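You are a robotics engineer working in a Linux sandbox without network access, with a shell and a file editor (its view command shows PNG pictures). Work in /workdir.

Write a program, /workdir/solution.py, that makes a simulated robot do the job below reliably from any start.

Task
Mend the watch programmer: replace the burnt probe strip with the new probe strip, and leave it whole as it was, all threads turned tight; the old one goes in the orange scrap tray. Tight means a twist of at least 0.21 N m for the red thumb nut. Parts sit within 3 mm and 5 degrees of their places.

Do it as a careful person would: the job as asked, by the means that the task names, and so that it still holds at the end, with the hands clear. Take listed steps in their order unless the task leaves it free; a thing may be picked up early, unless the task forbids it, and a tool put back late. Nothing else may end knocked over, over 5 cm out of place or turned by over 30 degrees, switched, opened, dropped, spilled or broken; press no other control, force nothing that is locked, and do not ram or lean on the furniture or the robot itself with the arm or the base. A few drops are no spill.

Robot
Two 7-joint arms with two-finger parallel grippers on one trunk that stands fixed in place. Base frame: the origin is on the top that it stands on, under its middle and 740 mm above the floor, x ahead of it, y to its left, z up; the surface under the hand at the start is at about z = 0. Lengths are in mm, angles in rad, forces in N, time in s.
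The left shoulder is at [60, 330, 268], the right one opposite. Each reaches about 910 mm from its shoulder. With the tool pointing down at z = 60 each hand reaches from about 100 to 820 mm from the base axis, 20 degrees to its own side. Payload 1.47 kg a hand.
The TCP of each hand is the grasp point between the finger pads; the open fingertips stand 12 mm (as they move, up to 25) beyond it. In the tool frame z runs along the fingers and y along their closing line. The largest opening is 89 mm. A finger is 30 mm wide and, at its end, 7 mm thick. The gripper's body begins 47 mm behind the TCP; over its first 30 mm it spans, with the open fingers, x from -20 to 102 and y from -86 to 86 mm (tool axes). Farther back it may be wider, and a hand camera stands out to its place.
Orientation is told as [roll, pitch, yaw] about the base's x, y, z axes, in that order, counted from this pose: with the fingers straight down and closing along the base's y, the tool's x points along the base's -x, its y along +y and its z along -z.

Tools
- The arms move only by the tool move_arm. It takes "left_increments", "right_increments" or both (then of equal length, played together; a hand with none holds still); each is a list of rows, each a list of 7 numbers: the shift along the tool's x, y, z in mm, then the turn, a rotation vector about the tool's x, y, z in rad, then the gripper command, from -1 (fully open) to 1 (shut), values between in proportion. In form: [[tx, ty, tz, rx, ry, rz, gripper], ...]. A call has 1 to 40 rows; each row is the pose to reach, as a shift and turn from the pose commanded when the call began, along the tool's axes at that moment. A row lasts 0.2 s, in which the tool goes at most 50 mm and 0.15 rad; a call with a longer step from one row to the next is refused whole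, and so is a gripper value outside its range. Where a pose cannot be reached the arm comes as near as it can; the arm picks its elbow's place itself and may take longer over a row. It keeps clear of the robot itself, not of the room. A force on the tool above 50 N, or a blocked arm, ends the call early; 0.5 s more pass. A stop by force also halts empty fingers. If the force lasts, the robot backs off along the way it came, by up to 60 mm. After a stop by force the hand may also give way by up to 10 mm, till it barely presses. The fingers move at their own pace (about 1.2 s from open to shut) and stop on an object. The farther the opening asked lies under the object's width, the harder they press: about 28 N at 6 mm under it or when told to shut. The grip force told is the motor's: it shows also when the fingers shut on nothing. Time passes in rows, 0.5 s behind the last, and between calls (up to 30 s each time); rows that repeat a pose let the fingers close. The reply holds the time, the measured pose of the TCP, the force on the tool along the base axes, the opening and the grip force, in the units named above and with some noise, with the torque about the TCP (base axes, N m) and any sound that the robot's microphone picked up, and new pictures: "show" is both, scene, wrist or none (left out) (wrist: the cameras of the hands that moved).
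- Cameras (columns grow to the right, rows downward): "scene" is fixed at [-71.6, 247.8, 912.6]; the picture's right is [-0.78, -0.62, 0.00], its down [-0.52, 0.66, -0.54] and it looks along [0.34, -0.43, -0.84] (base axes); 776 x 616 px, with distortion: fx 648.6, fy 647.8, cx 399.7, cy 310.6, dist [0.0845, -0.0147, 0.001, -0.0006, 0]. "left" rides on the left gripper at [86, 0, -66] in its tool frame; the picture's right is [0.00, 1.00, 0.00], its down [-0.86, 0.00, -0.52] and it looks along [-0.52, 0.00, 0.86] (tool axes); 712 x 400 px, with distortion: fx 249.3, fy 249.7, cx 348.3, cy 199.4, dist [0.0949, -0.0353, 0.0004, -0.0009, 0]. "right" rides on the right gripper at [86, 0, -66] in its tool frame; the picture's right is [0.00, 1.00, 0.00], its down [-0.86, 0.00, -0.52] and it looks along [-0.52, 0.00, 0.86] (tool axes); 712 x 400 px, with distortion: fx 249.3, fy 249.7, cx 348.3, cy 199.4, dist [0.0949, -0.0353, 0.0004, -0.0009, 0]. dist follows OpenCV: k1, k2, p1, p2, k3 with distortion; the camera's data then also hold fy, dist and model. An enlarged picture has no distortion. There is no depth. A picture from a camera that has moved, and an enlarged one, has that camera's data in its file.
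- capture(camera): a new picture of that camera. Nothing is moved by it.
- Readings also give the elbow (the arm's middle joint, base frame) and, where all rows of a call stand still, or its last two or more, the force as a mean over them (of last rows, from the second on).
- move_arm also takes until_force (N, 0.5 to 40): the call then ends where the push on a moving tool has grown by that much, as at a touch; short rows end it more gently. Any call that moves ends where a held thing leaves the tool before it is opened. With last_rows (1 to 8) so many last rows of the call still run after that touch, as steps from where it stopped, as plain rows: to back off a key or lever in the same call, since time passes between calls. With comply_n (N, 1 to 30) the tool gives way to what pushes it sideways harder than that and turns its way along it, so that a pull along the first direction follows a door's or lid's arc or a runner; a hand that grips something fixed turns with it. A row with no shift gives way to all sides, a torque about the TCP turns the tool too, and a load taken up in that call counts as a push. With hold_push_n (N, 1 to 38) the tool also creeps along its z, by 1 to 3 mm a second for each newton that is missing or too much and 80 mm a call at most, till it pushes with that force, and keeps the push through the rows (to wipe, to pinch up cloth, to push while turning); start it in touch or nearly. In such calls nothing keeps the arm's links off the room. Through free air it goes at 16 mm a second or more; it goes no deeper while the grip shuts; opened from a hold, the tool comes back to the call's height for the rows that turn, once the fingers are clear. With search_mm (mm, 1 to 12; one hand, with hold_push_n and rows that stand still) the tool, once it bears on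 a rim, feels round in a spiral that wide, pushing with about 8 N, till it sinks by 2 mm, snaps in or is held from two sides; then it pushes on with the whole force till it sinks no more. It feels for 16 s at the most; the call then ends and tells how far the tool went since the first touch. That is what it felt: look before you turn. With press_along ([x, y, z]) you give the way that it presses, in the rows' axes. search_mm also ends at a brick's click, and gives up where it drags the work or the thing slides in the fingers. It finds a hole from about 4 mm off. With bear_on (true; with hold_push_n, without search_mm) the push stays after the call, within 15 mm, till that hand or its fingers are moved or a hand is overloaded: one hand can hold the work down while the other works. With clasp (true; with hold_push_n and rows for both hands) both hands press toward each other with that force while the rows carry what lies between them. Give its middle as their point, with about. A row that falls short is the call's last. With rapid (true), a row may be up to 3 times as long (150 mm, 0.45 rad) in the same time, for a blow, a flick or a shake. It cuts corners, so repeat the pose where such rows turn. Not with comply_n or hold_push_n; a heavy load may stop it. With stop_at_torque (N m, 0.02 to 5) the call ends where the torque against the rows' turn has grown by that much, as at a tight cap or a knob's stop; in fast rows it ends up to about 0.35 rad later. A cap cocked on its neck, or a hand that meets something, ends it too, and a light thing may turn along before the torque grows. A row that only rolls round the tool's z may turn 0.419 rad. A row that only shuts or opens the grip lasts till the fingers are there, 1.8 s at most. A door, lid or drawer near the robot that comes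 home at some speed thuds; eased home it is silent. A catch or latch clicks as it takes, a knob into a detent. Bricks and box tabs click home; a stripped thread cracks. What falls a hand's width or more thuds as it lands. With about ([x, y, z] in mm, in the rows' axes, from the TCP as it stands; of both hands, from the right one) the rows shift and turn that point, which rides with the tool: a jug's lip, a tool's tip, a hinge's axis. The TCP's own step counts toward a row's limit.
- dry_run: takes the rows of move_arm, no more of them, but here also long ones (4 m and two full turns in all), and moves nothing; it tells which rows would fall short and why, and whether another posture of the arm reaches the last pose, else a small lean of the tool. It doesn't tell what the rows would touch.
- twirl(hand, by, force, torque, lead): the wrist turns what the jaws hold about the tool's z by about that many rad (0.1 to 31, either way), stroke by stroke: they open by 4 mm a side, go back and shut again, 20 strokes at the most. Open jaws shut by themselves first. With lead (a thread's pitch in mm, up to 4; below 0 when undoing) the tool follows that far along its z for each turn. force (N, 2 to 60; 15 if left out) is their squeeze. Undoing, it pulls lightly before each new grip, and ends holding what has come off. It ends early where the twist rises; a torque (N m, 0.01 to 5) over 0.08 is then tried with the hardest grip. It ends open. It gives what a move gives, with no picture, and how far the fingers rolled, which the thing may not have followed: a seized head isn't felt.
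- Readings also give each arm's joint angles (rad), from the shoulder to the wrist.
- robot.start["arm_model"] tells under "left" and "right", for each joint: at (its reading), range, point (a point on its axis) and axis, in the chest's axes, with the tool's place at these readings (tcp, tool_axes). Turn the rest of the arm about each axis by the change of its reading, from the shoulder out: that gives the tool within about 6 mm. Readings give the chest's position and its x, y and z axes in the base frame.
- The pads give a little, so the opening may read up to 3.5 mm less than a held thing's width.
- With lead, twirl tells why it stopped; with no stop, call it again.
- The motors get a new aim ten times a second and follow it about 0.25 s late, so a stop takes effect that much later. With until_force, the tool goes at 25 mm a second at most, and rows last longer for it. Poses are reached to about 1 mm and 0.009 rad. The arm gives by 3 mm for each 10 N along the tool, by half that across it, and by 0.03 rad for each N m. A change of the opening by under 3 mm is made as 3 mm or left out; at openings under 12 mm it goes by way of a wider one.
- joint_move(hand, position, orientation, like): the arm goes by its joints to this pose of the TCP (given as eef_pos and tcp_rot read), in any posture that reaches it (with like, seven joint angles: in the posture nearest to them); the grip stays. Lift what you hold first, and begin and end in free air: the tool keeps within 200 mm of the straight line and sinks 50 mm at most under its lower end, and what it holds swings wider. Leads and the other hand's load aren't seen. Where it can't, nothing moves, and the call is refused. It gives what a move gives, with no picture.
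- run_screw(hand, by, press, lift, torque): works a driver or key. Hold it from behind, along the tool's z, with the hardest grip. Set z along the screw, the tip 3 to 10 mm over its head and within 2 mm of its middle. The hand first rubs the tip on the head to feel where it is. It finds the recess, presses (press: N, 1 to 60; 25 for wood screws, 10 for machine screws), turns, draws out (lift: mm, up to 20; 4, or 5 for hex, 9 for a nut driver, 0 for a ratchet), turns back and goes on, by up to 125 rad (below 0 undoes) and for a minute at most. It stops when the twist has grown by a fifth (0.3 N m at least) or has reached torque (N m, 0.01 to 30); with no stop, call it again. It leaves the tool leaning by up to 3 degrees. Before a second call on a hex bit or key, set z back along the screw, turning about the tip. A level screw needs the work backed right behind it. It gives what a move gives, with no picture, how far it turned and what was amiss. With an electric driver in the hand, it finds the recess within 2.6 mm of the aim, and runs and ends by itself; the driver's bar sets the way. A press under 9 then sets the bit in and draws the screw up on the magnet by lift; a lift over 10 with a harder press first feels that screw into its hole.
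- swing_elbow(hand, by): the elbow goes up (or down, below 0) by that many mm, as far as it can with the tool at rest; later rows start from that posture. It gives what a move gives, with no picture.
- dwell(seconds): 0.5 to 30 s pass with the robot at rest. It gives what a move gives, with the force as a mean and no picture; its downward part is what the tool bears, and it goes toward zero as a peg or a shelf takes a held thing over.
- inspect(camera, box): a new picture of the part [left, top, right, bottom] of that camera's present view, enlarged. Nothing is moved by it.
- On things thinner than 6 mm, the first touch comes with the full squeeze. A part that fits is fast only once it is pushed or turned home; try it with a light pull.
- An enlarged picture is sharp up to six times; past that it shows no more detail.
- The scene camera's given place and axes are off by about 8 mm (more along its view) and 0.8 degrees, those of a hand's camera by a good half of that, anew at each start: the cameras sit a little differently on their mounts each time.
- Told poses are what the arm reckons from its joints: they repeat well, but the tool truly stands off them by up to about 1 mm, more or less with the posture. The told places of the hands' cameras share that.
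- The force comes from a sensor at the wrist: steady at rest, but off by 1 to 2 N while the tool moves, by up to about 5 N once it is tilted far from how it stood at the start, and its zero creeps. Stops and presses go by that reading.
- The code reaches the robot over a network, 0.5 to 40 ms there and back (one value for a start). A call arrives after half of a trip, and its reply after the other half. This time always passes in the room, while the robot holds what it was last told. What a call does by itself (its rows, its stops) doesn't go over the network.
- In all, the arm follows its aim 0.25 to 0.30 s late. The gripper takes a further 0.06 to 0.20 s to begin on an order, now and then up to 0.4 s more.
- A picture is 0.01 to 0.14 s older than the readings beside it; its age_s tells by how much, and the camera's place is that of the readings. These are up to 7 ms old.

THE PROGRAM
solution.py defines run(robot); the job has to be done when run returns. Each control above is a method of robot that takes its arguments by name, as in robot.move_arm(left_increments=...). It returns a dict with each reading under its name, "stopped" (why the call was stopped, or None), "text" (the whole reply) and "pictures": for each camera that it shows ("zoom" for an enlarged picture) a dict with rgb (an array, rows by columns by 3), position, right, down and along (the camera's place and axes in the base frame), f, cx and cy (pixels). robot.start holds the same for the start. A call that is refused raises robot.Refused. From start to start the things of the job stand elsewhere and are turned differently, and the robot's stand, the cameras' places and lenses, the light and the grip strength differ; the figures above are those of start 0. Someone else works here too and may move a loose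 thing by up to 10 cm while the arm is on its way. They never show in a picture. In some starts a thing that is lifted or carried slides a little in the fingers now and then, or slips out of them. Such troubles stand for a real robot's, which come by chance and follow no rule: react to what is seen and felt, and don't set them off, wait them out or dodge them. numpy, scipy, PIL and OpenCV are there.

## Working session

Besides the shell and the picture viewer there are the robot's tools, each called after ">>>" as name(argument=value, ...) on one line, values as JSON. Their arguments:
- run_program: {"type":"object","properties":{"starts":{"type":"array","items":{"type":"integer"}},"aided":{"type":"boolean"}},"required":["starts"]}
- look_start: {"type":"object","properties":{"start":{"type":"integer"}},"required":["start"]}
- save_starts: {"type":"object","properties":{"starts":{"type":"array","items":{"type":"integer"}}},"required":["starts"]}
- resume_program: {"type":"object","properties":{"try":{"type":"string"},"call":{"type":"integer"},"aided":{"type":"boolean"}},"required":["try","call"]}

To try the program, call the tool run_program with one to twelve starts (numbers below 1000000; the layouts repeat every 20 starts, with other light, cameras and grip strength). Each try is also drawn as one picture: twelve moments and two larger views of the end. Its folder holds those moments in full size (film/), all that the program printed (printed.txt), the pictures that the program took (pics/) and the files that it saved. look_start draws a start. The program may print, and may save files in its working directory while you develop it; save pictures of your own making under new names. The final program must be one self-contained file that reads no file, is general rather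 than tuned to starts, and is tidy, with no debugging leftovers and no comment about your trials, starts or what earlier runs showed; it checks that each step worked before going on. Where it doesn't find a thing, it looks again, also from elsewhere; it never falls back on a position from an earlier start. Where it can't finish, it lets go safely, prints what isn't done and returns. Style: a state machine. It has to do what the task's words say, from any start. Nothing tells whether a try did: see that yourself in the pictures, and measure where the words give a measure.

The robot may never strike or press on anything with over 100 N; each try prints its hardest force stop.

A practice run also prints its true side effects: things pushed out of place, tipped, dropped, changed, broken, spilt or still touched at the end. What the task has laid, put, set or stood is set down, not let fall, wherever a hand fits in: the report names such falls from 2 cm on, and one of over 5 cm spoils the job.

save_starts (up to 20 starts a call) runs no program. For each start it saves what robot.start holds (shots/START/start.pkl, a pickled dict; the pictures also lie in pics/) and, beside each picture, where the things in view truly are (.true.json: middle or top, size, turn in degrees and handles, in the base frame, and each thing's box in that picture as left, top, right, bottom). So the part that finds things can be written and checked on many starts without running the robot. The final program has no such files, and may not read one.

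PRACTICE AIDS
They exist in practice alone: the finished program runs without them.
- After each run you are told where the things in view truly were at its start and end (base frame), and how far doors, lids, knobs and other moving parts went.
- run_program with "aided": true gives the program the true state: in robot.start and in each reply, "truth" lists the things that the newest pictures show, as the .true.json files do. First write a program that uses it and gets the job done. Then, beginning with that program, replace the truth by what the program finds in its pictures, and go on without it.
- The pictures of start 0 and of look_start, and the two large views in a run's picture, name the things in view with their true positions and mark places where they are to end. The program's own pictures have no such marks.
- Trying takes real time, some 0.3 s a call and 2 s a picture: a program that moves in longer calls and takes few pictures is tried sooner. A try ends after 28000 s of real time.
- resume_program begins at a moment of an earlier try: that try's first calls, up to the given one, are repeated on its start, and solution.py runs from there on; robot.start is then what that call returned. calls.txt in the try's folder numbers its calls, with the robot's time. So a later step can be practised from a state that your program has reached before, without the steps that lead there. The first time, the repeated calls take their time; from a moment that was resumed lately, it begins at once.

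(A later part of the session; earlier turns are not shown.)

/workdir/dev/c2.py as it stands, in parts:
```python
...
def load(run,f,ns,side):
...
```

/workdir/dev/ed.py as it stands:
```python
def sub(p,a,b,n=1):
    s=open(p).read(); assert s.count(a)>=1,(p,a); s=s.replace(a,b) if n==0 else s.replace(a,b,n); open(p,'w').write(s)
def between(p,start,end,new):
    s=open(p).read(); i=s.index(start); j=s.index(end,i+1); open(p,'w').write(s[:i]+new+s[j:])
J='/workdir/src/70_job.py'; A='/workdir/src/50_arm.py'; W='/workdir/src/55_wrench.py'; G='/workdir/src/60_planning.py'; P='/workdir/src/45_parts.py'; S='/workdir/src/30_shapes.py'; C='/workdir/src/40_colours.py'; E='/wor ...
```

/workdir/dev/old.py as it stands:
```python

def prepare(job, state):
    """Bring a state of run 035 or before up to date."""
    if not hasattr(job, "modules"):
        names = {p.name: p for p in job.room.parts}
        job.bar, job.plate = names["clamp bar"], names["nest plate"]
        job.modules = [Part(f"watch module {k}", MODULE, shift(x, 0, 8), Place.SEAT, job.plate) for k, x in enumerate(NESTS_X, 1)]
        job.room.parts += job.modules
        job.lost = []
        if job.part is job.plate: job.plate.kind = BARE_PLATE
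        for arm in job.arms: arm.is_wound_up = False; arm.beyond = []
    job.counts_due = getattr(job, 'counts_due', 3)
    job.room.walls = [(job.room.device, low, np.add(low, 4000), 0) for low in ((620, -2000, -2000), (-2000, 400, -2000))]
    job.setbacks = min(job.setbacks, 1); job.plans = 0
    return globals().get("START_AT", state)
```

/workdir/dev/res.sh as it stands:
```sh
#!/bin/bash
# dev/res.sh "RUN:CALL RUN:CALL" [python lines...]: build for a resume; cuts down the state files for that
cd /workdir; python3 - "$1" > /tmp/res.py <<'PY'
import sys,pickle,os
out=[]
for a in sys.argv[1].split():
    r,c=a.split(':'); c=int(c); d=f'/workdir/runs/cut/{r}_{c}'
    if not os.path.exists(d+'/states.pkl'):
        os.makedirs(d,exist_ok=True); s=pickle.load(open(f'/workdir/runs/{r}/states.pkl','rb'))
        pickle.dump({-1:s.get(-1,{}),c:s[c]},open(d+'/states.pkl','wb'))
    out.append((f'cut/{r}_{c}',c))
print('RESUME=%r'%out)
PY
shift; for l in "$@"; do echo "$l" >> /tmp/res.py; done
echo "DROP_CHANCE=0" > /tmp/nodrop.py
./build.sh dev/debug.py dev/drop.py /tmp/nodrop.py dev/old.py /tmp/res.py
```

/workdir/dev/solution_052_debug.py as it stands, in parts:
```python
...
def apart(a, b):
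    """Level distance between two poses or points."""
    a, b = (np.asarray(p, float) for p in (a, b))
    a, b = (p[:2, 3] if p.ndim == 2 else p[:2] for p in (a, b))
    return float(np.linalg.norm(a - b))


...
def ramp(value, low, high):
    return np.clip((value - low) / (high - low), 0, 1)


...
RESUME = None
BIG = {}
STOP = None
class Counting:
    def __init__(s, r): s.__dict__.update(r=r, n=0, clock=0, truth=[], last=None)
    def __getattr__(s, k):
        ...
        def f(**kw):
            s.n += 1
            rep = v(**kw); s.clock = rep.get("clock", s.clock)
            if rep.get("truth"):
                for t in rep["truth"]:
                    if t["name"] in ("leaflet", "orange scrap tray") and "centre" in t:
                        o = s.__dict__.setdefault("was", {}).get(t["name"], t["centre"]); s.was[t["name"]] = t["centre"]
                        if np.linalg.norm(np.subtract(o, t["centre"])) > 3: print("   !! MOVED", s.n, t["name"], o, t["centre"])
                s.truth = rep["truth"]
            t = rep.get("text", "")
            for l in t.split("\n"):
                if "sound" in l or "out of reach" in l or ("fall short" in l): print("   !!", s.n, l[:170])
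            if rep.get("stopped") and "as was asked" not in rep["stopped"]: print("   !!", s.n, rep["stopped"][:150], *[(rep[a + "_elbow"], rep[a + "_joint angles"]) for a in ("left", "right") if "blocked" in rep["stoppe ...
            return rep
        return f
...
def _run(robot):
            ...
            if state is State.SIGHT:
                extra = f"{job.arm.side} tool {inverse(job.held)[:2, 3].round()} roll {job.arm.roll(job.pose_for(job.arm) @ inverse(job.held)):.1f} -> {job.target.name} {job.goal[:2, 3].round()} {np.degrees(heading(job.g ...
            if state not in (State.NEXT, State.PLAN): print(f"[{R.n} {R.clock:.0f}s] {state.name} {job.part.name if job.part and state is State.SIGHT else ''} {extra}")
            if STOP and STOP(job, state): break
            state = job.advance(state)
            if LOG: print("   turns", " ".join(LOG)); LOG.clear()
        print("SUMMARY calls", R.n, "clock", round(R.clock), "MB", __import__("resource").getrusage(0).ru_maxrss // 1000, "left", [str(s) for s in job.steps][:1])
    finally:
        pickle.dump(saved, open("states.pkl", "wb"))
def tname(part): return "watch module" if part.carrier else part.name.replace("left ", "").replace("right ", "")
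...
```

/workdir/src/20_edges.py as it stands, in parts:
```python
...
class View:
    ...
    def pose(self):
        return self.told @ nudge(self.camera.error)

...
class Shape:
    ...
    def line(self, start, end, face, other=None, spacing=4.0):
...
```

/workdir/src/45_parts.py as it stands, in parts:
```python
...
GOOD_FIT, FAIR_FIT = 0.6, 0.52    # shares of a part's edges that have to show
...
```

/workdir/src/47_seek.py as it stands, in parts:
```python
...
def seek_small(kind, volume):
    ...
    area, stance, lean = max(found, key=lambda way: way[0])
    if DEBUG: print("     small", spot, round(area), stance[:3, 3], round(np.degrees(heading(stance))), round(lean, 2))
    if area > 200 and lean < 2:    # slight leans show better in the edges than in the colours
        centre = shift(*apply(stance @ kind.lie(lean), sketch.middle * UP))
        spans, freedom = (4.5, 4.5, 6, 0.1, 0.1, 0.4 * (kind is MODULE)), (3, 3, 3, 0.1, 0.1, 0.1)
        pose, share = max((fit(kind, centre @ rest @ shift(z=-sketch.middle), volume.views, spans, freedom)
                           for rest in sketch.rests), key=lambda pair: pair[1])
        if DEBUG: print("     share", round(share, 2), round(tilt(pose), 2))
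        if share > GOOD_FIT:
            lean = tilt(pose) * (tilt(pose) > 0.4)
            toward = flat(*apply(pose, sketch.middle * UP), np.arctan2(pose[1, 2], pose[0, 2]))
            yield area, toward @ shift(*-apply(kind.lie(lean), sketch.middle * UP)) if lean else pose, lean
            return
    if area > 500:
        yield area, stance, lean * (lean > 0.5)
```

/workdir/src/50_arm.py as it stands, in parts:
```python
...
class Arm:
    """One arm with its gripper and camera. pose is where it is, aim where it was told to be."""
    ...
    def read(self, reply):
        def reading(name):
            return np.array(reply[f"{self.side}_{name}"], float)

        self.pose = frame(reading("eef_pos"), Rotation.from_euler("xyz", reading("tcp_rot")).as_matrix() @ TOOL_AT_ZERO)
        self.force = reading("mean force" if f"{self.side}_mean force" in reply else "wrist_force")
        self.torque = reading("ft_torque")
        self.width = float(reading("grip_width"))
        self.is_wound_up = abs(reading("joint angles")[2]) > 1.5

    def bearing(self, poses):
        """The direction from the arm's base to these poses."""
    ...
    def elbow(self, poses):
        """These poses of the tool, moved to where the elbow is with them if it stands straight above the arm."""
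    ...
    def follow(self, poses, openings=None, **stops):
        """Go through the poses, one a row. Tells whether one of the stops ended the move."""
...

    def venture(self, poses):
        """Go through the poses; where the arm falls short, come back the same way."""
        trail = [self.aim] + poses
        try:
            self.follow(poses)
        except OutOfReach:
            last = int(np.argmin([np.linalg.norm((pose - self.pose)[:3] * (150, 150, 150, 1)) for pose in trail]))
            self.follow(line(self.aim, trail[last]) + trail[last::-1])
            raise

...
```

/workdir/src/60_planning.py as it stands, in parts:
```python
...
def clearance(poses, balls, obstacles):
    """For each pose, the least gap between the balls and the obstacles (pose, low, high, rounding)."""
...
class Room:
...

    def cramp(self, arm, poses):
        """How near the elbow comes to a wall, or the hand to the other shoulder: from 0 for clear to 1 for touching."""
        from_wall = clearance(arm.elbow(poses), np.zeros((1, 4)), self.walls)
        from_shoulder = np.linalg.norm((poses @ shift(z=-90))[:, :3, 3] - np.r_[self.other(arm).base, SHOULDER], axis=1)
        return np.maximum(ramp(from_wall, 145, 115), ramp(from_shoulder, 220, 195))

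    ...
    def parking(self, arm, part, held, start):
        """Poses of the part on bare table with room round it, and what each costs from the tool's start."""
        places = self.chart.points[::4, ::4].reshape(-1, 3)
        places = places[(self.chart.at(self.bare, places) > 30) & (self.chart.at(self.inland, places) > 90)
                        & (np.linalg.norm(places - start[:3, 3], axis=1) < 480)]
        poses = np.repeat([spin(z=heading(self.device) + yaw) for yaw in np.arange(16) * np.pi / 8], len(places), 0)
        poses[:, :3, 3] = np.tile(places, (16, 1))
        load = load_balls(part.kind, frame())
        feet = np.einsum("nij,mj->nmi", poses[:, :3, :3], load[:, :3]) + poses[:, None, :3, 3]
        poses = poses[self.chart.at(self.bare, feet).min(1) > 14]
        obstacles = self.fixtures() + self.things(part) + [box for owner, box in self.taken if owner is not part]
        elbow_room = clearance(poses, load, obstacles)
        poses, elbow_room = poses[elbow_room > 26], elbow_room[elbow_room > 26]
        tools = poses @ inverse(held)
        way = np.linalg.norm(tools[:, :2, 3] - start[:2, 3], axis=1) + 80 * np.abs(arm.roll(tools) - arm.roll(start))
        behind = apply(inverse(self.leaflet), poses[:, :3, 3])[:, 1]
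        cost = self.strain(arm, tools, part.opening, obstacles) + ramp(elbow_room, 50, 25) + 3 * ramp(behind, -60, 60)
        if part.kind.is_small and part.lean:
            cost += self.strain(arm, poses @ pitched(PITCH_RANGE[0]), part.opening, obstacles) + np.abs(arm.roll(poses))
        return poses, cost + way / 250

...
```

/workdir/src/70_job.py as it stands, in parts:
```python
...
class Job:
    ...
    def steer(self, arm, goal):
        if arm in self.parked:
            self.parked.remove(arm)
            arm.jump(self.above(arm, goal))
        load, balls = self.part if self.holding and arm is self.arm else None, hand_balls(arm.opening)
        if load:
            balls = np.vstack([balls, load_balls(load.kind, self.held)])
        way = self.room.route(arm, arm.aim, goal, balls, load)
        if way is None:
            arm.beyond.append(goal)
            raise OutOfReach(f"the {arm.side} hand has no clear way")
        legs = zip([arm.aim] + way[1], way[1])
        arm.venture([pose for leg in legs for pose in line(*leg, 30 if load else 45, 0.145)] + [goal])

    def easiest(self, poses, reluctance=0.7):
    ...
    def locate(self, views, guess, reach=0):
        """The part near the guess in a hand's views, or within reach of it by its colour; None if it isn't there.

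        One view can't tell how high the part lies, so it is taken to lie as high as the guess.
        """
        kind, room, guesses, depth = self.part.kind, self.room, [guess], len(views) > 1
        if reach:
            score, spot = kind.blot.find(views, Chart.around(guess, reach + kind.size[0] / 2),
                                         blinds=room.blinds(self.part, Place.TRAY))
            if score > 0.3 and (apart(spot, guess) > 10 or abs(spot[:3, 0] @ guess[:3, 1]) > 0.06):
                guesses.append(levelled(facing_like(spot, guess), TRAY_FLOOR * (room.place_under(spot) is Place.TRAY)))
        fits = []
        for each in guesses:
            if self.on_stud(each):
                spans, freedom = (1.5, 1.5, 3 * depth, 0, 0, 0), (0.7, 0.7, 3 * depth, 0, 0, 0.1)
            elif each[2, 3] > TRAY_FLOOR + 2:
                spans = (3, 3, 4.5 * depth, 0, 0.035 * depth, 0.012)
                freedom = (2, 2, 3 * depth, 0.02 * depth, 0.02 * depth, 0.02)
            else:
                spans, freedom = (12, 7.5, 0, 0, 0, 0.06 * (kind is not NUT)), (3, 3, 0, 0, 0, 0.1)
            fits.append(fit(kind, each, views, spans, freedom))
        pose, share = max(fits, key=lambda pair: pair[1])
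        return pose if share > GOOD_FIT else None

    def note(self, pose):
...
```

```bash
cd /workdir && python3 - <<'E'
exec(open('/workdir/dev/ed.py').read())
K='/workdir/src/47_seek.py'
sub(K,"        if share > GOOD_FIT:\n            lean = tilt","        if share > (0.45 if lean < 1.1 else GOOD_FIT):\n            lean = tilt")
sub(J,"        return pose if share > GOOD_FIT else None\n","        return pose if share > max(GOOD_FIT - 0.03 * self.setbacks, 0.45) else None\n")
E
grep -n -B12 -A6 "blocked" runs/053_start128/log.txt | cut -c1-260 | head -60; echo; grep -n -B8 -A3 "blocked" runs/053_start125/log.txt | cut -c1-300 | head -50; grep -l "blocked" runs/*/log.txt
```

```text
204-   share 0.98 of 0.97
205-   hold d [ 0.2  0.3 -0.2] [0 0 0]
206-[323 540s] ENTER  
207-   nut 6.8 6.8 [0.52 0.1 ] [1.  0.4 0.4]
208-[327 547s] SCREW  
209-   turns -3.59:0.02:3 -3.59:0.00:3 -3.59:0.02:1 -3.59:-0.01:1 -3.59:0.00:3 -3.59:-0.02:0 -3.59:-0.05:1 -3.59:-0.03:0 -3.59:-0.03:0 -3.59:0.02:3
210-[349 614s] RELEASE  
211-[351 616s] VERIFY  
212-   fit 0.95 [-1.3 -0.6 -1.2] [ 0  0 86] at [279.1 111.2  82.8]
213-   off [[-1.1, -0.9, -1.2], [-1.1, -0.9, -1.2]]
214-Done: left thumb nut in its seat.
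215-[354 618s] SIGHT right thumb nut right tool [-0. -0.] roll 0.5 -> SEAT [ 280. -120.] -21 roll 1.8
216:   !! 355 stopped in row 27 (right hand): the arm was blocked (forearm on something outside); the commanded pose is now the measured one ([37.0, -548.1, 469.1], [1.312, -0.958, -0.696, 3.119, -0.689, 0.97, -0.014])
217:Setback in SIGHT: stopped in row 27 (right hand): the arm was blocked (forearm on something outside); the commanded pose is now the measured one
218-[356 632s] RECOVER  
219-[358 633s] FIND  
220:   !! 365 stopped in row 14 (right hand): the arm was blocked (upper arm on something outside); the commanded pose is now the measured one ([226.1, -573.9, 307.1], [2.035, -1.56, -0.829, 2.735, -0.867, 1.838, -0.962])
221-   fit 0.92 [1.2 0.  0.8] [ 18 -11 247] at [ 192.3 -185.     0.8]
222-   way 1349 1.0 [ 192.27 -185.01    0.78] 14 0.02 0
223-[366 653s] SIGHT right thumb nut right tool [-0. -0.] roll -0.8 -> SEAT [ 280. -120.] -21 roll 1.8
224:   !! 367 stopped in row 12 (right hand): the arm was blocked (forearm on something outside); the commanded pose is now the measured one ([128.0, -567.2, 434.9], [1.689, -1.087, -0.855, 2.937, -0.789, 1.229, 0.702])
225:Setback in SIGHT: stopped in row 12 (right hand): the arm was blocked (forearm on something outside); the commanded pose is now the measured one
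226-[368 664s] RECOVER  
227-[370 666s] FIND  
228:   !! 371 stopped in row 24 (right hand): the arm was blocked (forearm on something outside); the commanded pose is now the measured one ([-26.1, -552.0, 447.1], [1.126, -1.093, -0.363, 2.766, -0.326, 1.442, 1.789])
229-   fit 0.90 [-0.3  0.2  1.3] [-10   8 270] at [ 192.2 -185.1    1.3]
230-   way 1413 1.0 [ 192.23 -185.15    1.29] -36 0.01 0
231-[378 688s] SIGHT right thumb nut right tool [-0.  0.] roll 2.4 -> SEAT [ 280. -120.] 108 roll 1.8
232:   !! 379 stopped in row 4 (right hand): the arm was blocked (upper arm on something outside); the commanded pose is now the measured one ([234.0, -569.9, 242.1], [2.056, -1.768, -0.932, 2.822, -1.004, 1.946, -1.309])
233:Setback in SIGHT: stopped in row 4 (right hand): the arm was blocked (upper arm on something outside); the commanded pose is now the measured one
234-[380 698s] RECOVER  
235-[382 700s] FIND  
236:   !! 383 stopped in row 5 (right hand): the arm was blocked (upper arm on something outside); the commanded pose is now the measured one ([242.1, -566.0, 263.0], [2.096, -1.709, -0.836, 2.751, -0.915, 1.951, -1.07])
237:   !! 385 stopped in row 7 (right hand): the arm was blocked (upper arm on something outside); the commanded pose is now the measured one ([238.9, -568.0, 269.0], [2.082, -1.686, -0.84, 2.751, -0.909, 1.925, -0.737])
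238-   fit 0.88 [-1.2  1.6  2.3] [   6   13 -223] at [ 192.  -184.8    2.3]
239-   way 1470 1.0 [ 191.96 -184.8     2.32] 15 0.01 0
240-[390 716s] SIGHT right thumb nut left tool [-0. -0.] roll 1.4 -> SEAT [ 279. -120.] -128 roll 1.8
241-   fit 0.98 [ 1.5 -0.4 -0. ] [  0   0 440] at [ 190.4 -184.8   -0. ]
242-   fit 0.94 [-2.5 -1.  -0. ] [   0    0 -192] at [ 190.4 -184.8   -0. ]
243-[395 731s] SIGHT right thumb nut left tool [-0.  0.] roll 1.3 -> SEAT [ 279. -120.] -103 roll 1.8

246-   fit 0.39 [ 1.9  0.6 -1.4] [  38    8 -286] at [ 245.7 -499.7   -1.4]
247-   way 1329 1.0 [ 247.53 -500.51   -2.07] 138 0.0 0.0
248-[399 751s] SIGHT right thumb nut right tool [ 0. -0.] roll 1.6 -> SEAT [ 281. -120.] -124 roll 1.8
249-   fit 0.46 [-0.8  1.  -0. ] [  0   0 282] at [ 247.4 -501.8   -0. ]
250-   fit 0.38 [-8.2 -2.8  0. ] [  0   0 140] at [ 254.7 -495.7    0. ]
251-Setback in SIGHT: the right thumb nut isn't where it was
252-[401 758s] RECOVER  
253-[403 761s] FIND  
254:   !! 410 stopped in row 14 (right hand): the arm was blocked (forearm on something outside); the commanded pose is now the measured one ([-151.1, -519.1, 360.1], [0.595, -1.379, -0.799, 2.744, -0.806, 1.667, -0.815])
255-   fit 0.50 [-2.2 -2.1 -0.1] [ -9 -10 139] at [ 249.8 -501.3   -0.1]
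256-   way 1399 1.0 [ 247.03 -500.01   -2.07] 111 0.0 0.0
257-[411 785s] SIGHT right thumb nut right tool [ 0. -0.] roll 1.5 -> SEAT [ 281. -120.] -149 roll 1.8
258-   fit 0.35 [-2.   0.3 -0. ] [   0    0 -152] at [ 247.5 -502.    -0. ]
259-   fit 0.35 [ 0.1 -0.1  0. ] [  0   0 205] at [ 246.  -500.9    0. ]
260-Setback in SIGHT: the right thumb nut isn't where it was
261-[413 792s] RECOVER  
262-[415 795s] FIND  
263:   !! 422 stopped in row 18 (right hand): the arm was blocked; the commanded pose is now the measured one ([-165.0, -496.1, 369.0], [0.485, -1.328, -0.929, 2.634, -0.915, 1.646, -1.302])
264-   fit 0.43 [ 3.1 -1.1 -8.6] [  -6  -23 -432] at [ 248.5 -497.1   -8.6]
265-   way 1402 1.0 [ 247.03 -500.01   -2.07] 83 0.0 0.0
266-[423 820s] SIGHT right thumb nut right tool [0. 0.] roll 1.5 -> SEAT [ 281. -120.] -175 roll 1.8
--
272-   fit 0.43 [-0.1  0.2 -5.7] [  11  -11 -214] at [ 247.  -500.3   -3.2]
273-   way 1331 1.0 [ 247.03 -500.01    0.43] 138 0.0 0.0
274-[435 849s] SIGHT right thumb nut right tool [ 0. -0.] roll 1.6 -> SEAT [ 281. -120.] -124 roll 1.8
275-   fit 0.44 [-1.6  0.5 -0. ] [  0   0 308] at [ 247.9 -501.5   -0. ]
276-   fit 0.42 [-8.4 -2.1  0. ] [  0   0 152] at [ 254.4 -495.9    0. ]
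277-Setback in SIGHT: the right thumb nut isn't where it was
278-[437 858s] RECOVER  
279-[439 860s] FIND  
280:   !! 446 stopped in row 16 (right hand): the arm was blocked (forearm on something outside); the commanded pose is now the measured one ([-162.0, -520.9, 320.9], [0.585, -1.518, -0.777, 2.78, -0.81, 1.778, -1.133])
281-   fit 0.43 [ 1.5  0.8 -2.3] [  3  23 303] at [ 245.5 -498.7   -2.3]
282-   way 1379 1.0 [ 246.53 -500.01   -1.31] 103 0.0 0.0
283-[447 884s] SIGHT right thumb nut right tool [ 0. -0.] roll 1.4 -> SEAT [ 281. -120.] -149 roll 1.8
runs/031_start2/log.txt
runs/035_start3/log.txt
runs/035_start6/log.txt
runs/038_start31/log.txt
runs/040_start2/log.txt
runs/041_start2/log.txt
runs/053_start125/log.txt
runs/053_start128/log.txt
```

```bash
cd /workdir && python3 - <<'E'
import pickle,glob,numpy as np
st=pickle.load(open(sorted(glob.glob('/workdir/shots/*/start.pkl'))[0],'rb'))
for s in ('left','right'):
    m=st['arm_model'][s]; print(s, m['range']); print(np.round(m['point'],0).tolist())
E
python3 - <<'E'
exec(open('/workdir/dev/ed.py').read())
sub(D,'''            t = rep.get("text", "")
''','''            t = rep.get("text", "")
            for a in ("left", "right"):
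                if a + "_elbow" in rep and (kw.get("hand") == a or a + "_increments" in kw):
                    JOINTS.append((s.n, k, a, len(kw.get(a + "_increments", ())), rep[a + "_eef_pos"], rep[a + "_tcp_rot"], rep[a + "_elbow"], rep[a + "_joint angles"]))
''')
sub(D,"BIG = {}\n","BIG = {}\nJOINTS = []\n")
sub(D,'''        pickle.dump(saved, open("states.pkl", "wb"))''','''        pickle.dump(saved, open("states.pkl", "wb")); pickle.dump(JOINTS, open("joints.pkl", "wb"))''')
E
cat > /tmp/chunk.py <<'E'
Arm.ROWS = 2
E
dev/res.sh "053_start128:354 053_start125:403" 'STOP = lambda job, state: job.robot.n > 20 + RESUME[job.robot.n > 400][1] and state in (State.RECOVER, State.SIGHT, State.GRASP)' 'Arm.ROWS = 2'; python3 dev/lint.py
```

```text
left [[-3.05433, 3.05433], [-2.02458, 2.05949], [-3.05433, 3.05433], [-0.05236, 3.15905], [-3.05433, 3.05433], [-1.65806, 3.10669], [-3.05433, 3.05433]]
[[60.0, 330.0, 0.0], [60.0, 330.0, 0.0], [68.0, 323.0, 293.0], [103.0, 284.0, 291.0], [339.0, 24.0, 293.0], [339.0, 24.0, 293.0], [390.0, -32.0, 196.0]]
right [[-3.05433, 3.05433], [-2.02458, 2.05949], [-3.05433, 3.05433], [-0.05236, 3.15905], [-3.05433, 3.05433], [-1.65806, 3.10669], [-3.05433, 3.05433]]
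[[60.0, -330.0, 0.0], [60.0, -330.0, 0.0], [-49.0, -184.0, 229.0], [-9.0, -200.0, 259.0], [291.0, -378.0, 302.0], [291.0, -378.0, 302.0], [354.0, -420.0, 205.0]]
```

>>> resume_program(try="053_start128", call=354)

```text
start 128: the program ran to its end; ended at 766 s after 140 calls; force stops 0; side effects: pressed on wallx- with the arm or base; picture: runs/054_start128/film.png
truly, at the start (base frame, mm): new probe strip middle [286.0, 312.0, 10.0], turned -95.0 degrees; nest plate middle [280.0, -5.0, 53.0], turned -90.0 degrees; clamp bar middle [280.0, -5.0, 75.0], turned -90.0 degrees; blue watch module middle [280.0, 70.0, 60.0], turned -90.0 degrees; blue watch module middle [280.0, 20.0, 60.0], turned -90.0 degrees; blue watch module middle [280.0, -30.0, 60.0], turned -90.0 degrees; blue watch module middle [280.0, -80.0, 60.0], turned -90.0 degrees; red thumb nut middle [280.0, 110.0, 93.0], turned -90.0 degrees; red thumb nut middle [280.0, -120.0, 93.0], turned -90.0 degrees; orange scrap tray top [330.0, -325.0, 4.0], turned -90.0 degrees; leaflet middle [508.0, 64.0, 133.0], turned -101.0 degrees; orange scrap tray middle [330.0, -325.0, 17.0], turned -90.0 degrees
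truly, at the end (base frame, mm): nest plate middle [280.0, -5.0, 53.0], turned -90.0 degrees; clamp bar middle [280.0, -5.0, 75.0], turned -90.0 degrees; blue watch module middle [280.0, 71.0, 61.0], turned -90.0 degrees; blue watch module middle [280.0, 20.0, 61.0], turned -90.0 degrees; blue watch module middle [280.0, -30.0, 61.0], turned -90.0 degrees; blue watch module middle [280.0, -80.0, 61.0], turned -90.0 degrees; red thumb nut middle [280.0, 110.0, 94.0], turned -74.0 degrees; red thumb nut middle [192.0, -186.0, 10.0], turned 170.0 degrees; burnt probe strip middle [328.0, -325.0, 14.0], turned -90.0 degrees; orange scrap tray top [330.0, -325.0, 4.0], turned -90.0 degrees; orange scrap tray middle [330.0, -325.0, 17.0], turned -90.0 degrees; leaflet middle [508.0, 64.0, 133.0], turned -101.0 degrees
SUMMARY exam True TABLE lean 0.0 tilt 0.00 [ 194. -185.   10.] None
SUMMARY calls 494 clock 766 MB 148 left ['right thumb nut in its seat']
```

```bash
cd /workdir && cat > dev/jt.py <<'E'
import pickle,sys,numpy as np
np.set_printoptions(precision=2,suppress=True,linewidth=200)
J=pickle.load(open(f'/workdir/runs/{sys.argv[1]}/joints.pkl','rb')); lo,hi=int(sys.argv[2]),int(sys.argv[3])
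for n,k,a,rows,p,r,e,q in J:
    if lo<=n<=hi:
        base=np.array([60,330 if a=='left' else -330]); d=np.array(p[:2])-base
        print(n,k[:6],a[0],rows,np.round(p).astype(int),'reach %.0f yaw %.2f'%(np.hypot(*d),r[2]),'elb',np.round(e).astype(int),np.array(q))
E
python3 dev/jt.py 054_start128 354 425; grep -E "^\[|!!" runs/054_start128/log.txt | cut -c1-120 | head -20
```

```text
355 move_a r 2 [238  49 167] reach 419 yaw 2.44 elb [  79 -310  564] [ 1.45 -0.09 -0.31  2.33 -0.04  0.91  1.86]
356 move_a r 2 [232  20 156] reach 390 yaw 2.46 elb [  79 -337  565] [ 1.5  -0.18 -0.38  2.45 -0.09  0.86  1.87]
357 move_a r 2 [226 -10 144] reach 361 yaw 2.52 elb [  76 -362  564] [ 1.48 -0.27 -0.38  2.56 -0.14  0.83  1.83]
358 move_a r 2 [220 -39 134] reach 332 yaw 2.64 elb [  73 -388  560] [ 1.45 -0.35 -0.39  2.67 -0.19  0.81  1.72]
359 move_a r 2 [214 -68 122] reach 304 yaw 2.83 elb [  73 -416  553] [ 1.46 -0.45 -0.44  2.77 -0.27  0.8   1.56]
360 move_a r 2 [210 -90 114] reach 283 yaw 3.04 elb [  70 -439  545] [ 1.45 -0.53 -0.47  2.84 -0.33  0.8   1.37]
361 move_a r 2 [ 207 -105  109] reach 268 yaw -3.09 elb [  68 -456  538] [ 1.44 -0.59 -0.5   2.89 -0.38  0.81  1.22]
362 move_a r 2 [ 203 -119  103] reach 255 yaw -2.90 elb [  70 -473  529] [ 1.45 -0.65 -0.55  2.93 -0.45  0.83  1.07]
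363 move_a r 2 [ 201 -134   98] reach 241 yaw -2.69 elb [  67 -493  517] [ 1.43 -0.72 -0.58  2.98 -0.51  0.85  0.87]
364 move_a r 2 [ 198 -149   92] reach 228 yaw -2.46 elb [  67 -512  504] [ 1.43 -0.79 -0.65  3.02 -0.59  0.89  0.67]
365 move_a r 2 [ 194 -163   86] reach 214 yaw -2.20 elb [  62 -530  488] [ 1.41 -0.87 -0.69  3.06 -0.66  0.93  0.42]
366 move_a r 2 [ 192 -176   82] reach 203 yaw -1.97 elb [  56 -550  468] [ 1.39 -0.96 -0.75  3.1  -0.74  0.98  0.19]
367 move_a r 2 [ 193 -184   80] reach 198 yaw -1.77 elb [  52 -560  457] [ 1.38 -1.   -0.78  3.11 -0.78  1.02 -0.01]
368 move_a r 2 [ 190 -185   78] reach 195 yaw -1.77 elb [  52 -560  457] [ 1.38 -1.   -0.78  3.12 -0.77  1.03 -0.02]
369 move_a r 2 [ 190 -185   78] reach 195 yaw -1.77 elb [  52 -560  457] [ 1.38 -1.   -0.78  3.12 -0.77  1.03 -0.02]
370 move_a r 2 [ 189 -186   78] reach 194 yaw -1.77 elb [  51 -559  458] [ 1.37 -1.   -0.77  3.12 -0.77  1.02 -0.02]
371 move_a r 1 [ 190 -186   78] reach 194 yaw -1.77 elb [  51 -559  458] [ 1.37 -1.   -0.77  3.12 -0.77  1.02 -0.02]
372 move_a r 2 [ 192 -188   83] reach 193 yaw -1.77 elb [  43 -556  462] [ 1.34 -0.99 -0.7   3.11 -0.71  1.04 -0.04]
373 move_a r 2 [ 192 -186   85] reach 195 yaw -1.76 elb [  49 -560  457] [ 1.37 -1.01 -0.74  3.1  -0.73  1.05 -0.04]
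374 move_a r 2 [ 191 -187   84] reach 194 yaw -1.77 elb [  47 -560  456] [ 1.36 -1.01 -0.73  3.11 -0.74  1.05 -0.02]
375 move_a r 2 [ 190 -188   82] reach 192 yaw -1.76 elb [  48 -559  458] [ 1.36 -1.01 -0.73  3.11 -0.74  1.05 -0.03]
376 move_a r 2 [ 192 -188   84] reach 194 yaw -1.76 elb [  46 -560  457] [ 1.36 -1.01 -0.73  3.11 -0.74  1.05 -0.04]
377 move_a r 2 [ 195 -187   87] reach 197 yaw -1.75 elb [  29 -548  468] [ 1.29 -0.97 -0.64  3.11 -0.65  1.01 -0.11]
378 move_a r 2 [ 191 -189   83] reach 193 yaw -1.76 elb [  29 -547  469] [ 1.29 -0.97 -0.64  3.12 -0.65  1.   -0.1 ]
379 move_a r 2 [ 192 -188   85] reach 194 yaw -1.65 elb [  26 -556  459] [ 1.28 -1.01 -0.68  3.13 -0.67  1.02 -0.23]
380 move_a r 2 [ 198 -189   89] reach 197 yaw -1.45 elb [  18 -545  469] [ 1.24 -0.97 -0.62  3.11 -0.61  1.   -0.47]
381 move_a r 2 [ 194 -187   89] reach 197 yaw -1.40 elb [  21 -548  467] [ 1.25 -0.98 -0.62  3.11 -0.61  1.   -0.51]
382 move_a r 2 [ 193 -188   85] reach 195 yaw -1.64 elb [  11 -538  475] [ 1.21 -0.95 -0.57  3.13 -0.56  0.96 -0.3 ]
383 move_a r 2 [ 191 -188   83] reach 193 yaw -1.76 elb [   9 -532  481] [ 1.2  -0.93 -0.53  3.13 -0.54  0.95 -0.18]
384 move_a r 2 [ 192 -188  132] reach 194 yaw -1.76 elb [ -15 -550  454] [ 1.16 -1.06 -0.37  3.05 -0.37  1.15 -0.24]
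385 joint_ r 0 [ 270 -330  620] reach 210 yaw -3.14 elb [ -90 -330  525] [ 0.   -0.71  0.    1.51  0.    1.93  0.  ]
386 joint_ l 0 [270 330 580] reach 210 yaw 3.14 elb [-118  330  507] [ 0.   -0.82  0.    1.73 -0.    1.84 -0.  ]
387 move_a l 2 [270 330 580] reach 210 yaw 3.14 elb [-118  330  507] [ 0.   -0.82  0.    1.73 -0.    1.84 -0.  ]
389 move_a l 2 [270 330 580] reach 210 yaw 3.14 elb [-171  330  456] [ 0.   -1.07  0.    1.99  0.    1.54  0.  ]
390 move_a l 1 [270 330 580] reach 210 yaw 3.14 elb [-171  330  456] [ 0.   -1.07  0.    1.99  0.    1.54  0.  ]
392 joint_ l 0 [269 330 620] reach 209 yaw 3.14 elb [-91 330 525] [ 0.   -0.71 -0.    1.51  0.    1.93  0.  ]
393 joint_ r 0 [ 270 -329  580] reach 210 yaw -3.14 elb [-119 -331  506] [ 0.   -0.82  0.    1.73 -0.    1.83  0.  ]
394 move_a r 2 [ 270 -330  580] reach 210 yaw -3.14 elb [-119 -331  506] [ 0.   -0.82  0.    1.73  0.    1.83  0.  ]
396 move_a r 2 [ 270 -330  580] reach 210 yaw -3.14 elb [-170 -331  457] [ 0.   -1.06  0.    1.99 -0.    1.54 -0.  ]
397 move_a r 1 [ 270 -330  580] reach 210 yaw -3.14 elb [-170 -331  457] [ 0.   -1.06  0.    1.98 -0.    1.54 -0.  ]
399 joint_ r 0 [ 270 -329  620] reach 210 yaw -3.14 elb [ -91 -331  525] [ 0.   -0.71 -0.    1.52  0.    1.93  0.  ]
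400 joint_ r 0 [ 200 -136  350] reach 240 yaw 1.87 elb [ -53 -465  508] [ 0.89 -0.81  0.04  2.35  0.03  1.6   2.19]
401 move_a r 2 [ 202 -145  320] reach 233 yaw 1.83 elb [ -64 -472  499] [ 0.86 -0.86  0.04  2.46  0.03  1.54  2.19]
402 move_a r 2 [ 193 -157  260] reach 218 yaw 1.84 elb [ -74 -488  481] [ 0.87 -0.95  0.03  2.67  0.02  1.42  2.19]
403 move_a r 2 [ 183 -159  230] reach 211 yaw 1.86 elb [ -79 -496  472] [ 0.89 -0.99  0.04  2.77  0.04  1.36  2.18]
404 move_a r 1 [ 184 -159  230] reach 211 yaw 1.86 elb [ -79 -496  472] [ 0.88 -0.99  0.04  2.77  0.04  1.36  2.18]
406 move_a r 2 [ 188 -160  227] reach 213 yaw 1.84 elb [ -80 -493  474] [ 0.87 -0.98  0.04  2.78  0.04  1.35  2.18]
407 move_a r 2 [ 196 -164  219] reach 215 yaw 1.86 elb [ -79 -490  477] [ 0.86 -0.97  0.02  2.79  0.02  1.32  2.15]
408 move_a r 2 [ 200 -168  211] reach 214 yaw 1.99 elb [ -71 -497  477] [ 0.9  -0.97 -0.03  2.82 -0.03  1.3   2.04]
409 move_a r 2 [ 201 -172  207] reach 212 yaw 2.18 elb [ -65 -505  473] [ 0.93 -0.99 -0.08  2.83 -0.07  1.29  1.87]
410 move_a r 2 [ 201 -175  202] reach 209 yaw 2.34 elb [ -55 -515  470] [ 0.98 -1.   -0.13  2.85 -0.11  1.29  1.74]
411 move_a r 2 [ 199 -177  199] reach 207 yaw 2.56 elb [ -47 -525  466] [ 1.03 -1.02 -0.17  2.86 -0.15  1.3   1.56]
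412 move_a r 2 [ 196 -182  195] reach 201 yaw 2.81 elb [ -35 -540  456] [ 1.09 -1.06 -0.23  2.88 -0.2   1.31  1.36]
413 move_a r 2 [ 194 -186  192] reach 197 yaw 3.05 elb [ -25 -551  448] [ 1.14 -1.09 -0.28  2.9  -0.25  1.33  1.16]
414 move_a r 2 [ 192 -188  190] reach 194 yaw -3.02 elb [ -12 -563  439] [ 1.2  -1.13 -0.33  2.9  -0.3   1.35  0.99]
415 move_a r 2 [ 192 -188  190] reach 194 yaw -3.02 elb [ -13 -562  439] [ 1.2  -1.13 -0.33  2.9  -0.3   1.35  1.  ]
417 move_a r 2 [ 194 -187  191] reach 196 yaw -2.89 elb [  -5 -565  439] [ 1.23 -1.12 -0.35  2.9  -0.32  1.36  0.89]
418 move_a r 2 [ 195 -188  191] reach 196 yaw -2.88 elb [ -25 -553  446] [ 1.15 -1.1  -0.28  2.9  -0.26  1.34  0.82]
419 move_a r 2 [ 193 -187  191] reach 195 yaw -2.88 elb [ -24 -554  445] [ 1.15 -1.1  -0.28  2.9  -0.26  1.34  0.82]
420 move_a r 2 [ 192 -188  190] reach 194 yaw -3.02 elb [ -35 -548  447] [ 1.11 -1.1  -0.25  2.91 -0.22  1.33  0.93]
421 move_a r 2 [ 192 -188  190] reach 194 yaw -2.87 elb [ -28 -555  442] [ 1.14 -1.11 -0.28  2.91 -0.25  1.33  0.8 ]
422 move_a r 2 [ 196 -189  191] reach 196 yaw -2.60 elb [ -29 -551  446] [ 1.13 -1.1  -0.27  2.9  -0.26  1.33  0.52]
423 move_a r 2 [ 194 -188  190] reach 195 yaw -2.60 elb [ -29 -552  446] [ 1.13 -1.1  -0.27  2.91 -0.25  1.33  0.52]
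424 move_a r 2 [ 193 -188  190] reach 195 yaw -2.88 elb [ -49 -539  450] [ 1.05 -1.09 -0.19  2.91 -0.18  1.32  0.74]
425 move_a r 2 [ 192 -188  190] reach 193 yaw -3.02 elb [ -59 -534  450] [ 1.01 -1.09 -0.16  2.92 -0.15  1.32  0.85]
[354 0s] SIGHT right thumb nut right tool [-0. -0.] roll 0.5 -> SEAT [ 280. -120.] -21 roll 1.8
   !! 367 stopped in row 2 (right hand): the arm was blocked (forearm on something outside); the commanded pose is now t
   !! 370 stopped in row 2 (right hand): the arm was blocked (forearm on something outside); the commanded pose is now t
[370 634s] RECOVER  
   !! 372 stopped in row 2 (right hand): the arm was blocked (forearm on something outside); the commanded pose is now t
[372 636s] FIND  
   !! 373 stopped in row 2 (right hand): the arm was blocked (forearm on something outside); the commanded pose is now t
   !! 375 stopped in row 2 (right hand): the arm was blocked (forearm on something outside); the commanded pose is now t
   !! 377 stopped in row 2 (right hand): the arm was blocked (forearm on something outside); the commanded pose is now t
   !! 380 stopped in row 2 (right hand): the arm was blocked (forearm on something outside); the commanded pose is now t
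[383 651s] SEARCH  
   !! 384 stopped in row 2 (right hand): the arm was blocked (forearm on something outside); the commanded pose is now t
   !! 418 stopped in row 2 (right hand): the arm was blocked (forearm on something outside); the commanded pose is now t
   !! 422 stopped in row 2 (right hand): the arm was blocked (forearm on something outside); the commanded pose is now t
[425 694s] DRAG  
   !! 445 stopped in row 2 (right hand): the arm was blocked (forearm on something outside); the commanded pose is now t
[459 733s] FIND  
   !! 463 stopped in row 2 (right hand): the arm was blocked (forearm on something outside); the commanded pose is now t
   !! 464 stopped in row 2 (right hand): the arm was blocked (forearm on something outside); the commanded pose is now t
[494 766s] SIGHT right thumb nut right tool [-0. -0.] roll -0.8 -> SEAT [ 280. -120.] -21 roll 1.8
```

```bash
cd /workdir && ls runs/053_start125 runs/053_start125/film | head -40; sed -n 1,3p runs/053_start125/printed.txt | cut -c1-300; grep -n "blocked" runs/0[34]*/log.txt | grep '!!' | sed 's/the commanded pose is now the measured one//; s/stopped in row//' | cut -c1-220 | head -30
```

```text
runs/053_start125:
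calls.txt
film
film.png
log.txt
pics
printed.txt
solution.py
states.pkl

runs/053_start125/film:
00_0s.png
01_40s.png
02_73s.png
03_119s.png
04_172s.png
05_214s.png
06_304s.png
07_384s.png
08_530s.png
09_728s.png
10_811s.png
11_943s.png
Setback in SIGHT: the right thumb nut isn't where it was
SUMMARY calls 473 clock 943 MB 190 left ['right thumb nut in its seat']
runs/031_start2/log.txt:100:   !! 224 stopped (right hand): the arm was blocked (forearm on something outside); 
runs/031_start2/log.txt:109:   !! 247 stopped (right hand): the arm was blocked (forearm on something outside); 
runs/031_start2/log.txt:114:   !! 261 stopped (right hand): the arm was blocked (forearm on something outside); 
runs/031_start2/log.txt:119:   !! 275 stopped (right hand): the arm was blocked (forearm on something outside); 
runs/035_start3/log.txt:489:   !! 546  5 (right hand): the arm was blocked; 
runs/035_start3/log.txt:490:   !! 547  5 (right hand): the arm was blocked (forearm on something outside); 
runs/035_start3/log.txt:503:   !! 575  4 (right hand): the arm was blocked (forearm on something outside); 
runs/035_start6/log.txt:385:   !! 431  13 (right hand): the arm was blocked (forearm on something outside); 
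runs/035_start6/log.txt:392:   !! 433  4 (right hand): the arm was blocked (forearm on something outside); 
runs/038_start31/log.txt:43:   !! 126  34 (left hand): the arm was blocked; 
runs/038_start31/log.txt:49:   !! 128  16 (left hand): the arm was blocked (hand on something outside); 
runs/038_start31/log.txt:55:   !! 130  17 (left hand): the arm was blocked (hand on something outside); 
runs/038_start31/log.txt:61:   !! 132  16 (left hand): the arm was blocked; 
runs/038_start31/log.txt:67:   !! 134  16 (left hand): the arm was blocked; 
runs/038_start31/log.txt:73:   !! 136  16 (left hand): the arm was blocked; 
runs/038_start31/log.txt:79:   !! 138  16 (left hand): the arm was blocked; 
runs/038_start31/log.txt:85:   !! 140  16 (left hand): the arm was blocked; 
runs/038_start31/log.txt:91:   !! 142  16 (left hand): the arm was blocked; 
runs/038_start31/log.txt:94:   !! 143  6 (left hand): the arm was blocked (hand on something outside); 
runs/038_start31/log.txt:95:   !! 144  6 (left hand): the arm was blocked (hand on something outside); 
runs/040_start2/log.txt:27:   !! 210  24 (right hand): the arm was blocked (forearm on something outside); 
runs/040_start2/log.txt:28:   !! 211  2 (right hand): the arm was blocked (forearm on something outside); 
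runs/040_start2/log.txt:34:   !! 213  9 (right hand): the arm was blocked (forearm on something outside); 
runs/040_start2/log.txt:40:   !! 216  9 (right hand): the arm was blocked (forearm on something outside); 
runs/040_start2/log.txt:41:   !! 217  2 (right hand): the arm was blocked (forearm on something outside); 
runs/040_start2/log.txt:47:   !! 219  9 (right hand): the arm was blocked (forearm on something outside); 
runs/040_start2/log.txt:53:   !! 222  10 (right hand): the arm was blocked (forearm on something outside); 
runs/040_start2/log.txt:59:   !! 225  10 (right hand): the arm was blocked (forearm on something outside); 
runs/040_start2/log.txt:60:   !! 226  3 (right hand): the arm was blocked (forearm on something outside); 
runs/040_start2/log.txt:66:   !! 228  11 (right hand): the arm was blocked (forearm on something outside); 
```

View /workdir/runs/053_start125/film.png

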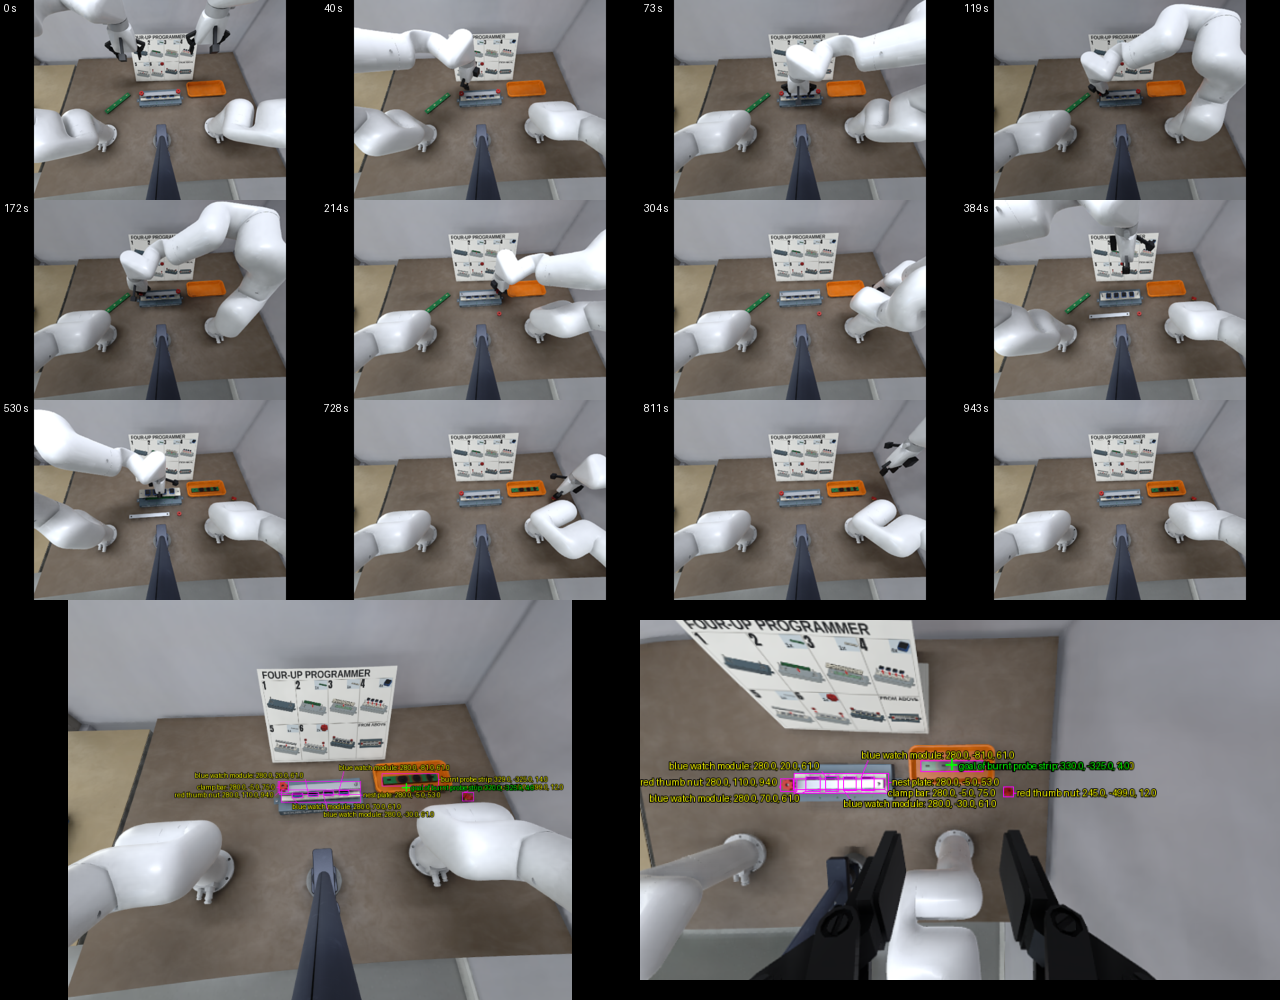

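```bash
cd /workdir && python3 - <<'E'
exec(open('/workdir/dev/ed.py').read())
sub(A,'''        self.is_wound_up = abs(reading("joint angles")[2]) > 1.5
''','''        self.is_wound_up = abs(reading("joint angles")[2]) > 1.5
        self.sway = apart(reading("elbow"), self.elbow(self.pose[None])[0])
''')
between(A,'    def venture(','        except OutOfReach:','''    def venture(self, poses, is_near_wall):
        """Go through the poses; where the arm falls short, come back the same way.

        The elbow sways aside as the tool rolls, so near a wall it is set upright after every few rows.
        """
        trail, stretch = [self.aim] + poses, 4 if is_near_wall else len(poses)
        try:
            for first in range(0, len(poses), stretch):
                if is_near_wall and self.sway > 25:
                    self.read(self.robot.swing_elbow(hand=self.side, by=200))
                self.follow(poses[first:first + stretch])
''')
sub(G,'''    def cramp(self, arm, poses):
        """How near the elbow comes to a wall, or the hand to the other shoulder: from 0 for clear to 1 for touching."""
        from_wall = clearance(arm.elbow(poses), np.zeros((1, 4)), self.walls)
''','''    def elbow_room(self, arm, poses):
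        return clearance(arm.elbow(np.array(poses)), np.zeros((1, 4)), self.walls)

    def cramp(self, arm, poses):
        """How near the elbow comes to a wall, or the hand to the other shoulder: from 0 for clear to 1 for touching."""
''')
sub(G,"ramp(from_wall, 145, 115)","ramp(self.elbow_room(arm, poses), 160, 115)")
sub(G,'''        elbow_room = clearance(poses, load, obstacles)
        poses, elbow_room = poses[elbow_room > 26], elbow_room[elbow_room > 26]''','''        gaps = clearance(poses, load, obstacles)
        poses, gaps = poses[gaps > 26], gaps[gaps > 26]''')
sub(G,"ramp(elbow_room, 50, 25)","ramp(gaps, 50, 25)")
sub(J,'''        arm.venture([pose for leg in legs for pose in line(*leg, 30 if load else 45, 0.145)] + [goal])
''','''        poses = [pose for leg in legs for pose in line(*leg, 30 if load else 45, 0.145)] + [goal]
        arm.venture(poses, is_near_wall=self.room.elbow_room(arm, poses).min() < 250)
''')
sub('/workdir/dev/old.py',"    job.counts_due =","    for arm in job.arms: arm.read(job.robot.start)\n    job.counts_due =")
sub('/workdir/dev/old.py',"    job.room.walls = [","    if not getattr(job.room, 'walls', None): job.room.walls = [")
E
dev/res.sh "053_start128:354 053_start125:403" 'STOP = lambda job, state: state in (State.RECOVER, State.SCREW)'; python3 dev/lint.py
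```

```text
undefined attr swing_elbow 1104
```

>>> resume_program(try="053_start128", call=354)

```text
start 128: the program ran to its end; ended at 656 s after 37 calls; force stops 0; side effects: pg nut is still touched; picture: runs/055_start128/film.png
truly, at the start (base frame, mm): new probe strip middle [286.0, 312.0, 10.0], turned -95.0 degrees; nest plate middle [280.0, -5.0, 53.0], turned -90.0 degrees; clamp bar middle [280.0, -5.0, 75.0], turned -90.0 degrees; blue watch module middle [280.0, 70.0, 60.0], turned -90.0 degrees; blue watch module middle [280.0, 20.0, 60.0], turned -90.0 degrees; blue watch module middle [280.0, -30.0, 60.0], turned -90.0 degrees; blue watch module middle [280.0, -80.0, 60.0], turned -90.0 degrees; red thumb nut middle [280.0, 110.0, 93.0], turned -90.0 degrees; red thumb nut middle [280.0, -120.0, 93.0], turned -90.0 degrees; orange scrap tray top [330.0, -325.0, 4.0], turned -90.0 degrees; leaflet middle [508.0, 64.0, 133.0], turned -101.0 degrees; orange scrap tray middle [330.0, -325.0, 17.0], turned -90.0 degrees
truly, at the end (base frame, mm): nest plate middle [280.0, -5.0, 53.0], turned -90.0 degrees; clamp bar middle [280.0, -5.0, 75.0], turned -90.0 degrees; blue watch module middle [280.0, 71.0, 61.0], turned -90.0 degrees; blue watch module middle [280.0, 20.0, 61.0], turned -90.0 degrees; blue watch module middle [280.0, -30.0, 61.0], turned -90.0 degrees; blue watch module middle [280.0, -80.0, 61.0], turned -90.0 degrees; red thumb nut middle [280.0, 110.0, 94.0], turned -74.0 degrees; red thumb nut middle [280.0, -120.0, 101.0], turned -124.0 degrees; burnt probe strip middle [328.0, -325.0, 14.0], turned -90.0 degrees; orange scrap tray top [330.0, -325.0, 4.0], turned -90.0 degrees; orange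 scrap tray middle [330.0, -325.0, 17.0], turned -90.0 degrees; leaflet middle [508.0, 64.0, 133.0], turned -101.0 degrees
SUMMARY calls 391 clock 656 MB 110 left ['right thumb nut in its seat']
```

>>> resume_program(try="053_start125", call=403)

```text
start 125: the program ran to its end; ended at 961 s after 105 calls; force stops 0; side effects: pg nut is still touched; picture: runs/056_start125/film.png
truly, at the start (base frame, mm): new probe strip middle [269.0, 280.0, 10.0], turned 133.0 degrees; nest plate middle [280.0, -5.0, 53.0], turned -90.0 degrees; clamp bar middle [280.0, -5.0, 75.0], turned -90.0 degrees; blue watch module middle [280.0, 70.0, 60.0], turned -90.0 degrees; blue watch module middle [280.0, 20.0, 60.0], turned -90.0 degrees; blue watch module middle [280.0, -30.0, 60.0], turned -90.0 degrees; blue watch module middle [280.0, -80.0, 60.0], turned -90.0 degrees; red thumb nut middle [280.0, 110.0, 93.0], turned -90.0 degrees; red thumb nut middle [280.0, -120.0, 93.0], turned -90.0 degrees; orange scrap tray top [330.0, -325.0, 4.0], turned -90.0 degrees; leaflet middle [528.0, -48.0, 133.0], turned -92.0 degrees; orange scrap tray middle [330.0, -325.0, 17.0], turned -90.0 degrees
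truly, at the end (base frame, mm): nest plate middle [280.0, -5.0, 53.0], turned -90.0 degrees; clamp bar middle [280.0, -5.0, 75.0], turned -90.0 degrees; blue watch module middle [280.0, 70.0, 61.0], turned -90.0 degrees; blue watch module middle [280.0, 20.0, 61.0], turned -90.0 degrees; blue watch module middle [280.0, -30.0, 61.0], turned -90.0 degrees; blue watch module middle [280.0, -81.0, 61.0], turned -90.0 degrees; red thumb nut middle [280.0, 110.0, 94.0], turned -69.0 degrees; red thumb nut middle [280.0, -120.0, 101.0], turned -48.0 degrees; burnt probe strip middle [329.0, -325.0, 14.0], turned -90.0 degrees; orange scrap tray top [330.0, -325.0, 4.0], turned -90.0 degrees; orange scrap tray middle [330.0, -325.0, 17.0], turned -90.0 degrees; leaflet middle [528.0, -48.0, 133.0], turned -92.0 degrees
SUMMARY exam True TABLE lean 0.0 tilt 0.00 [ 239. -521.    9.] None
SUMMARY calls 508 clock 961 MB 161 left ['right thumb nut in its seat']
```

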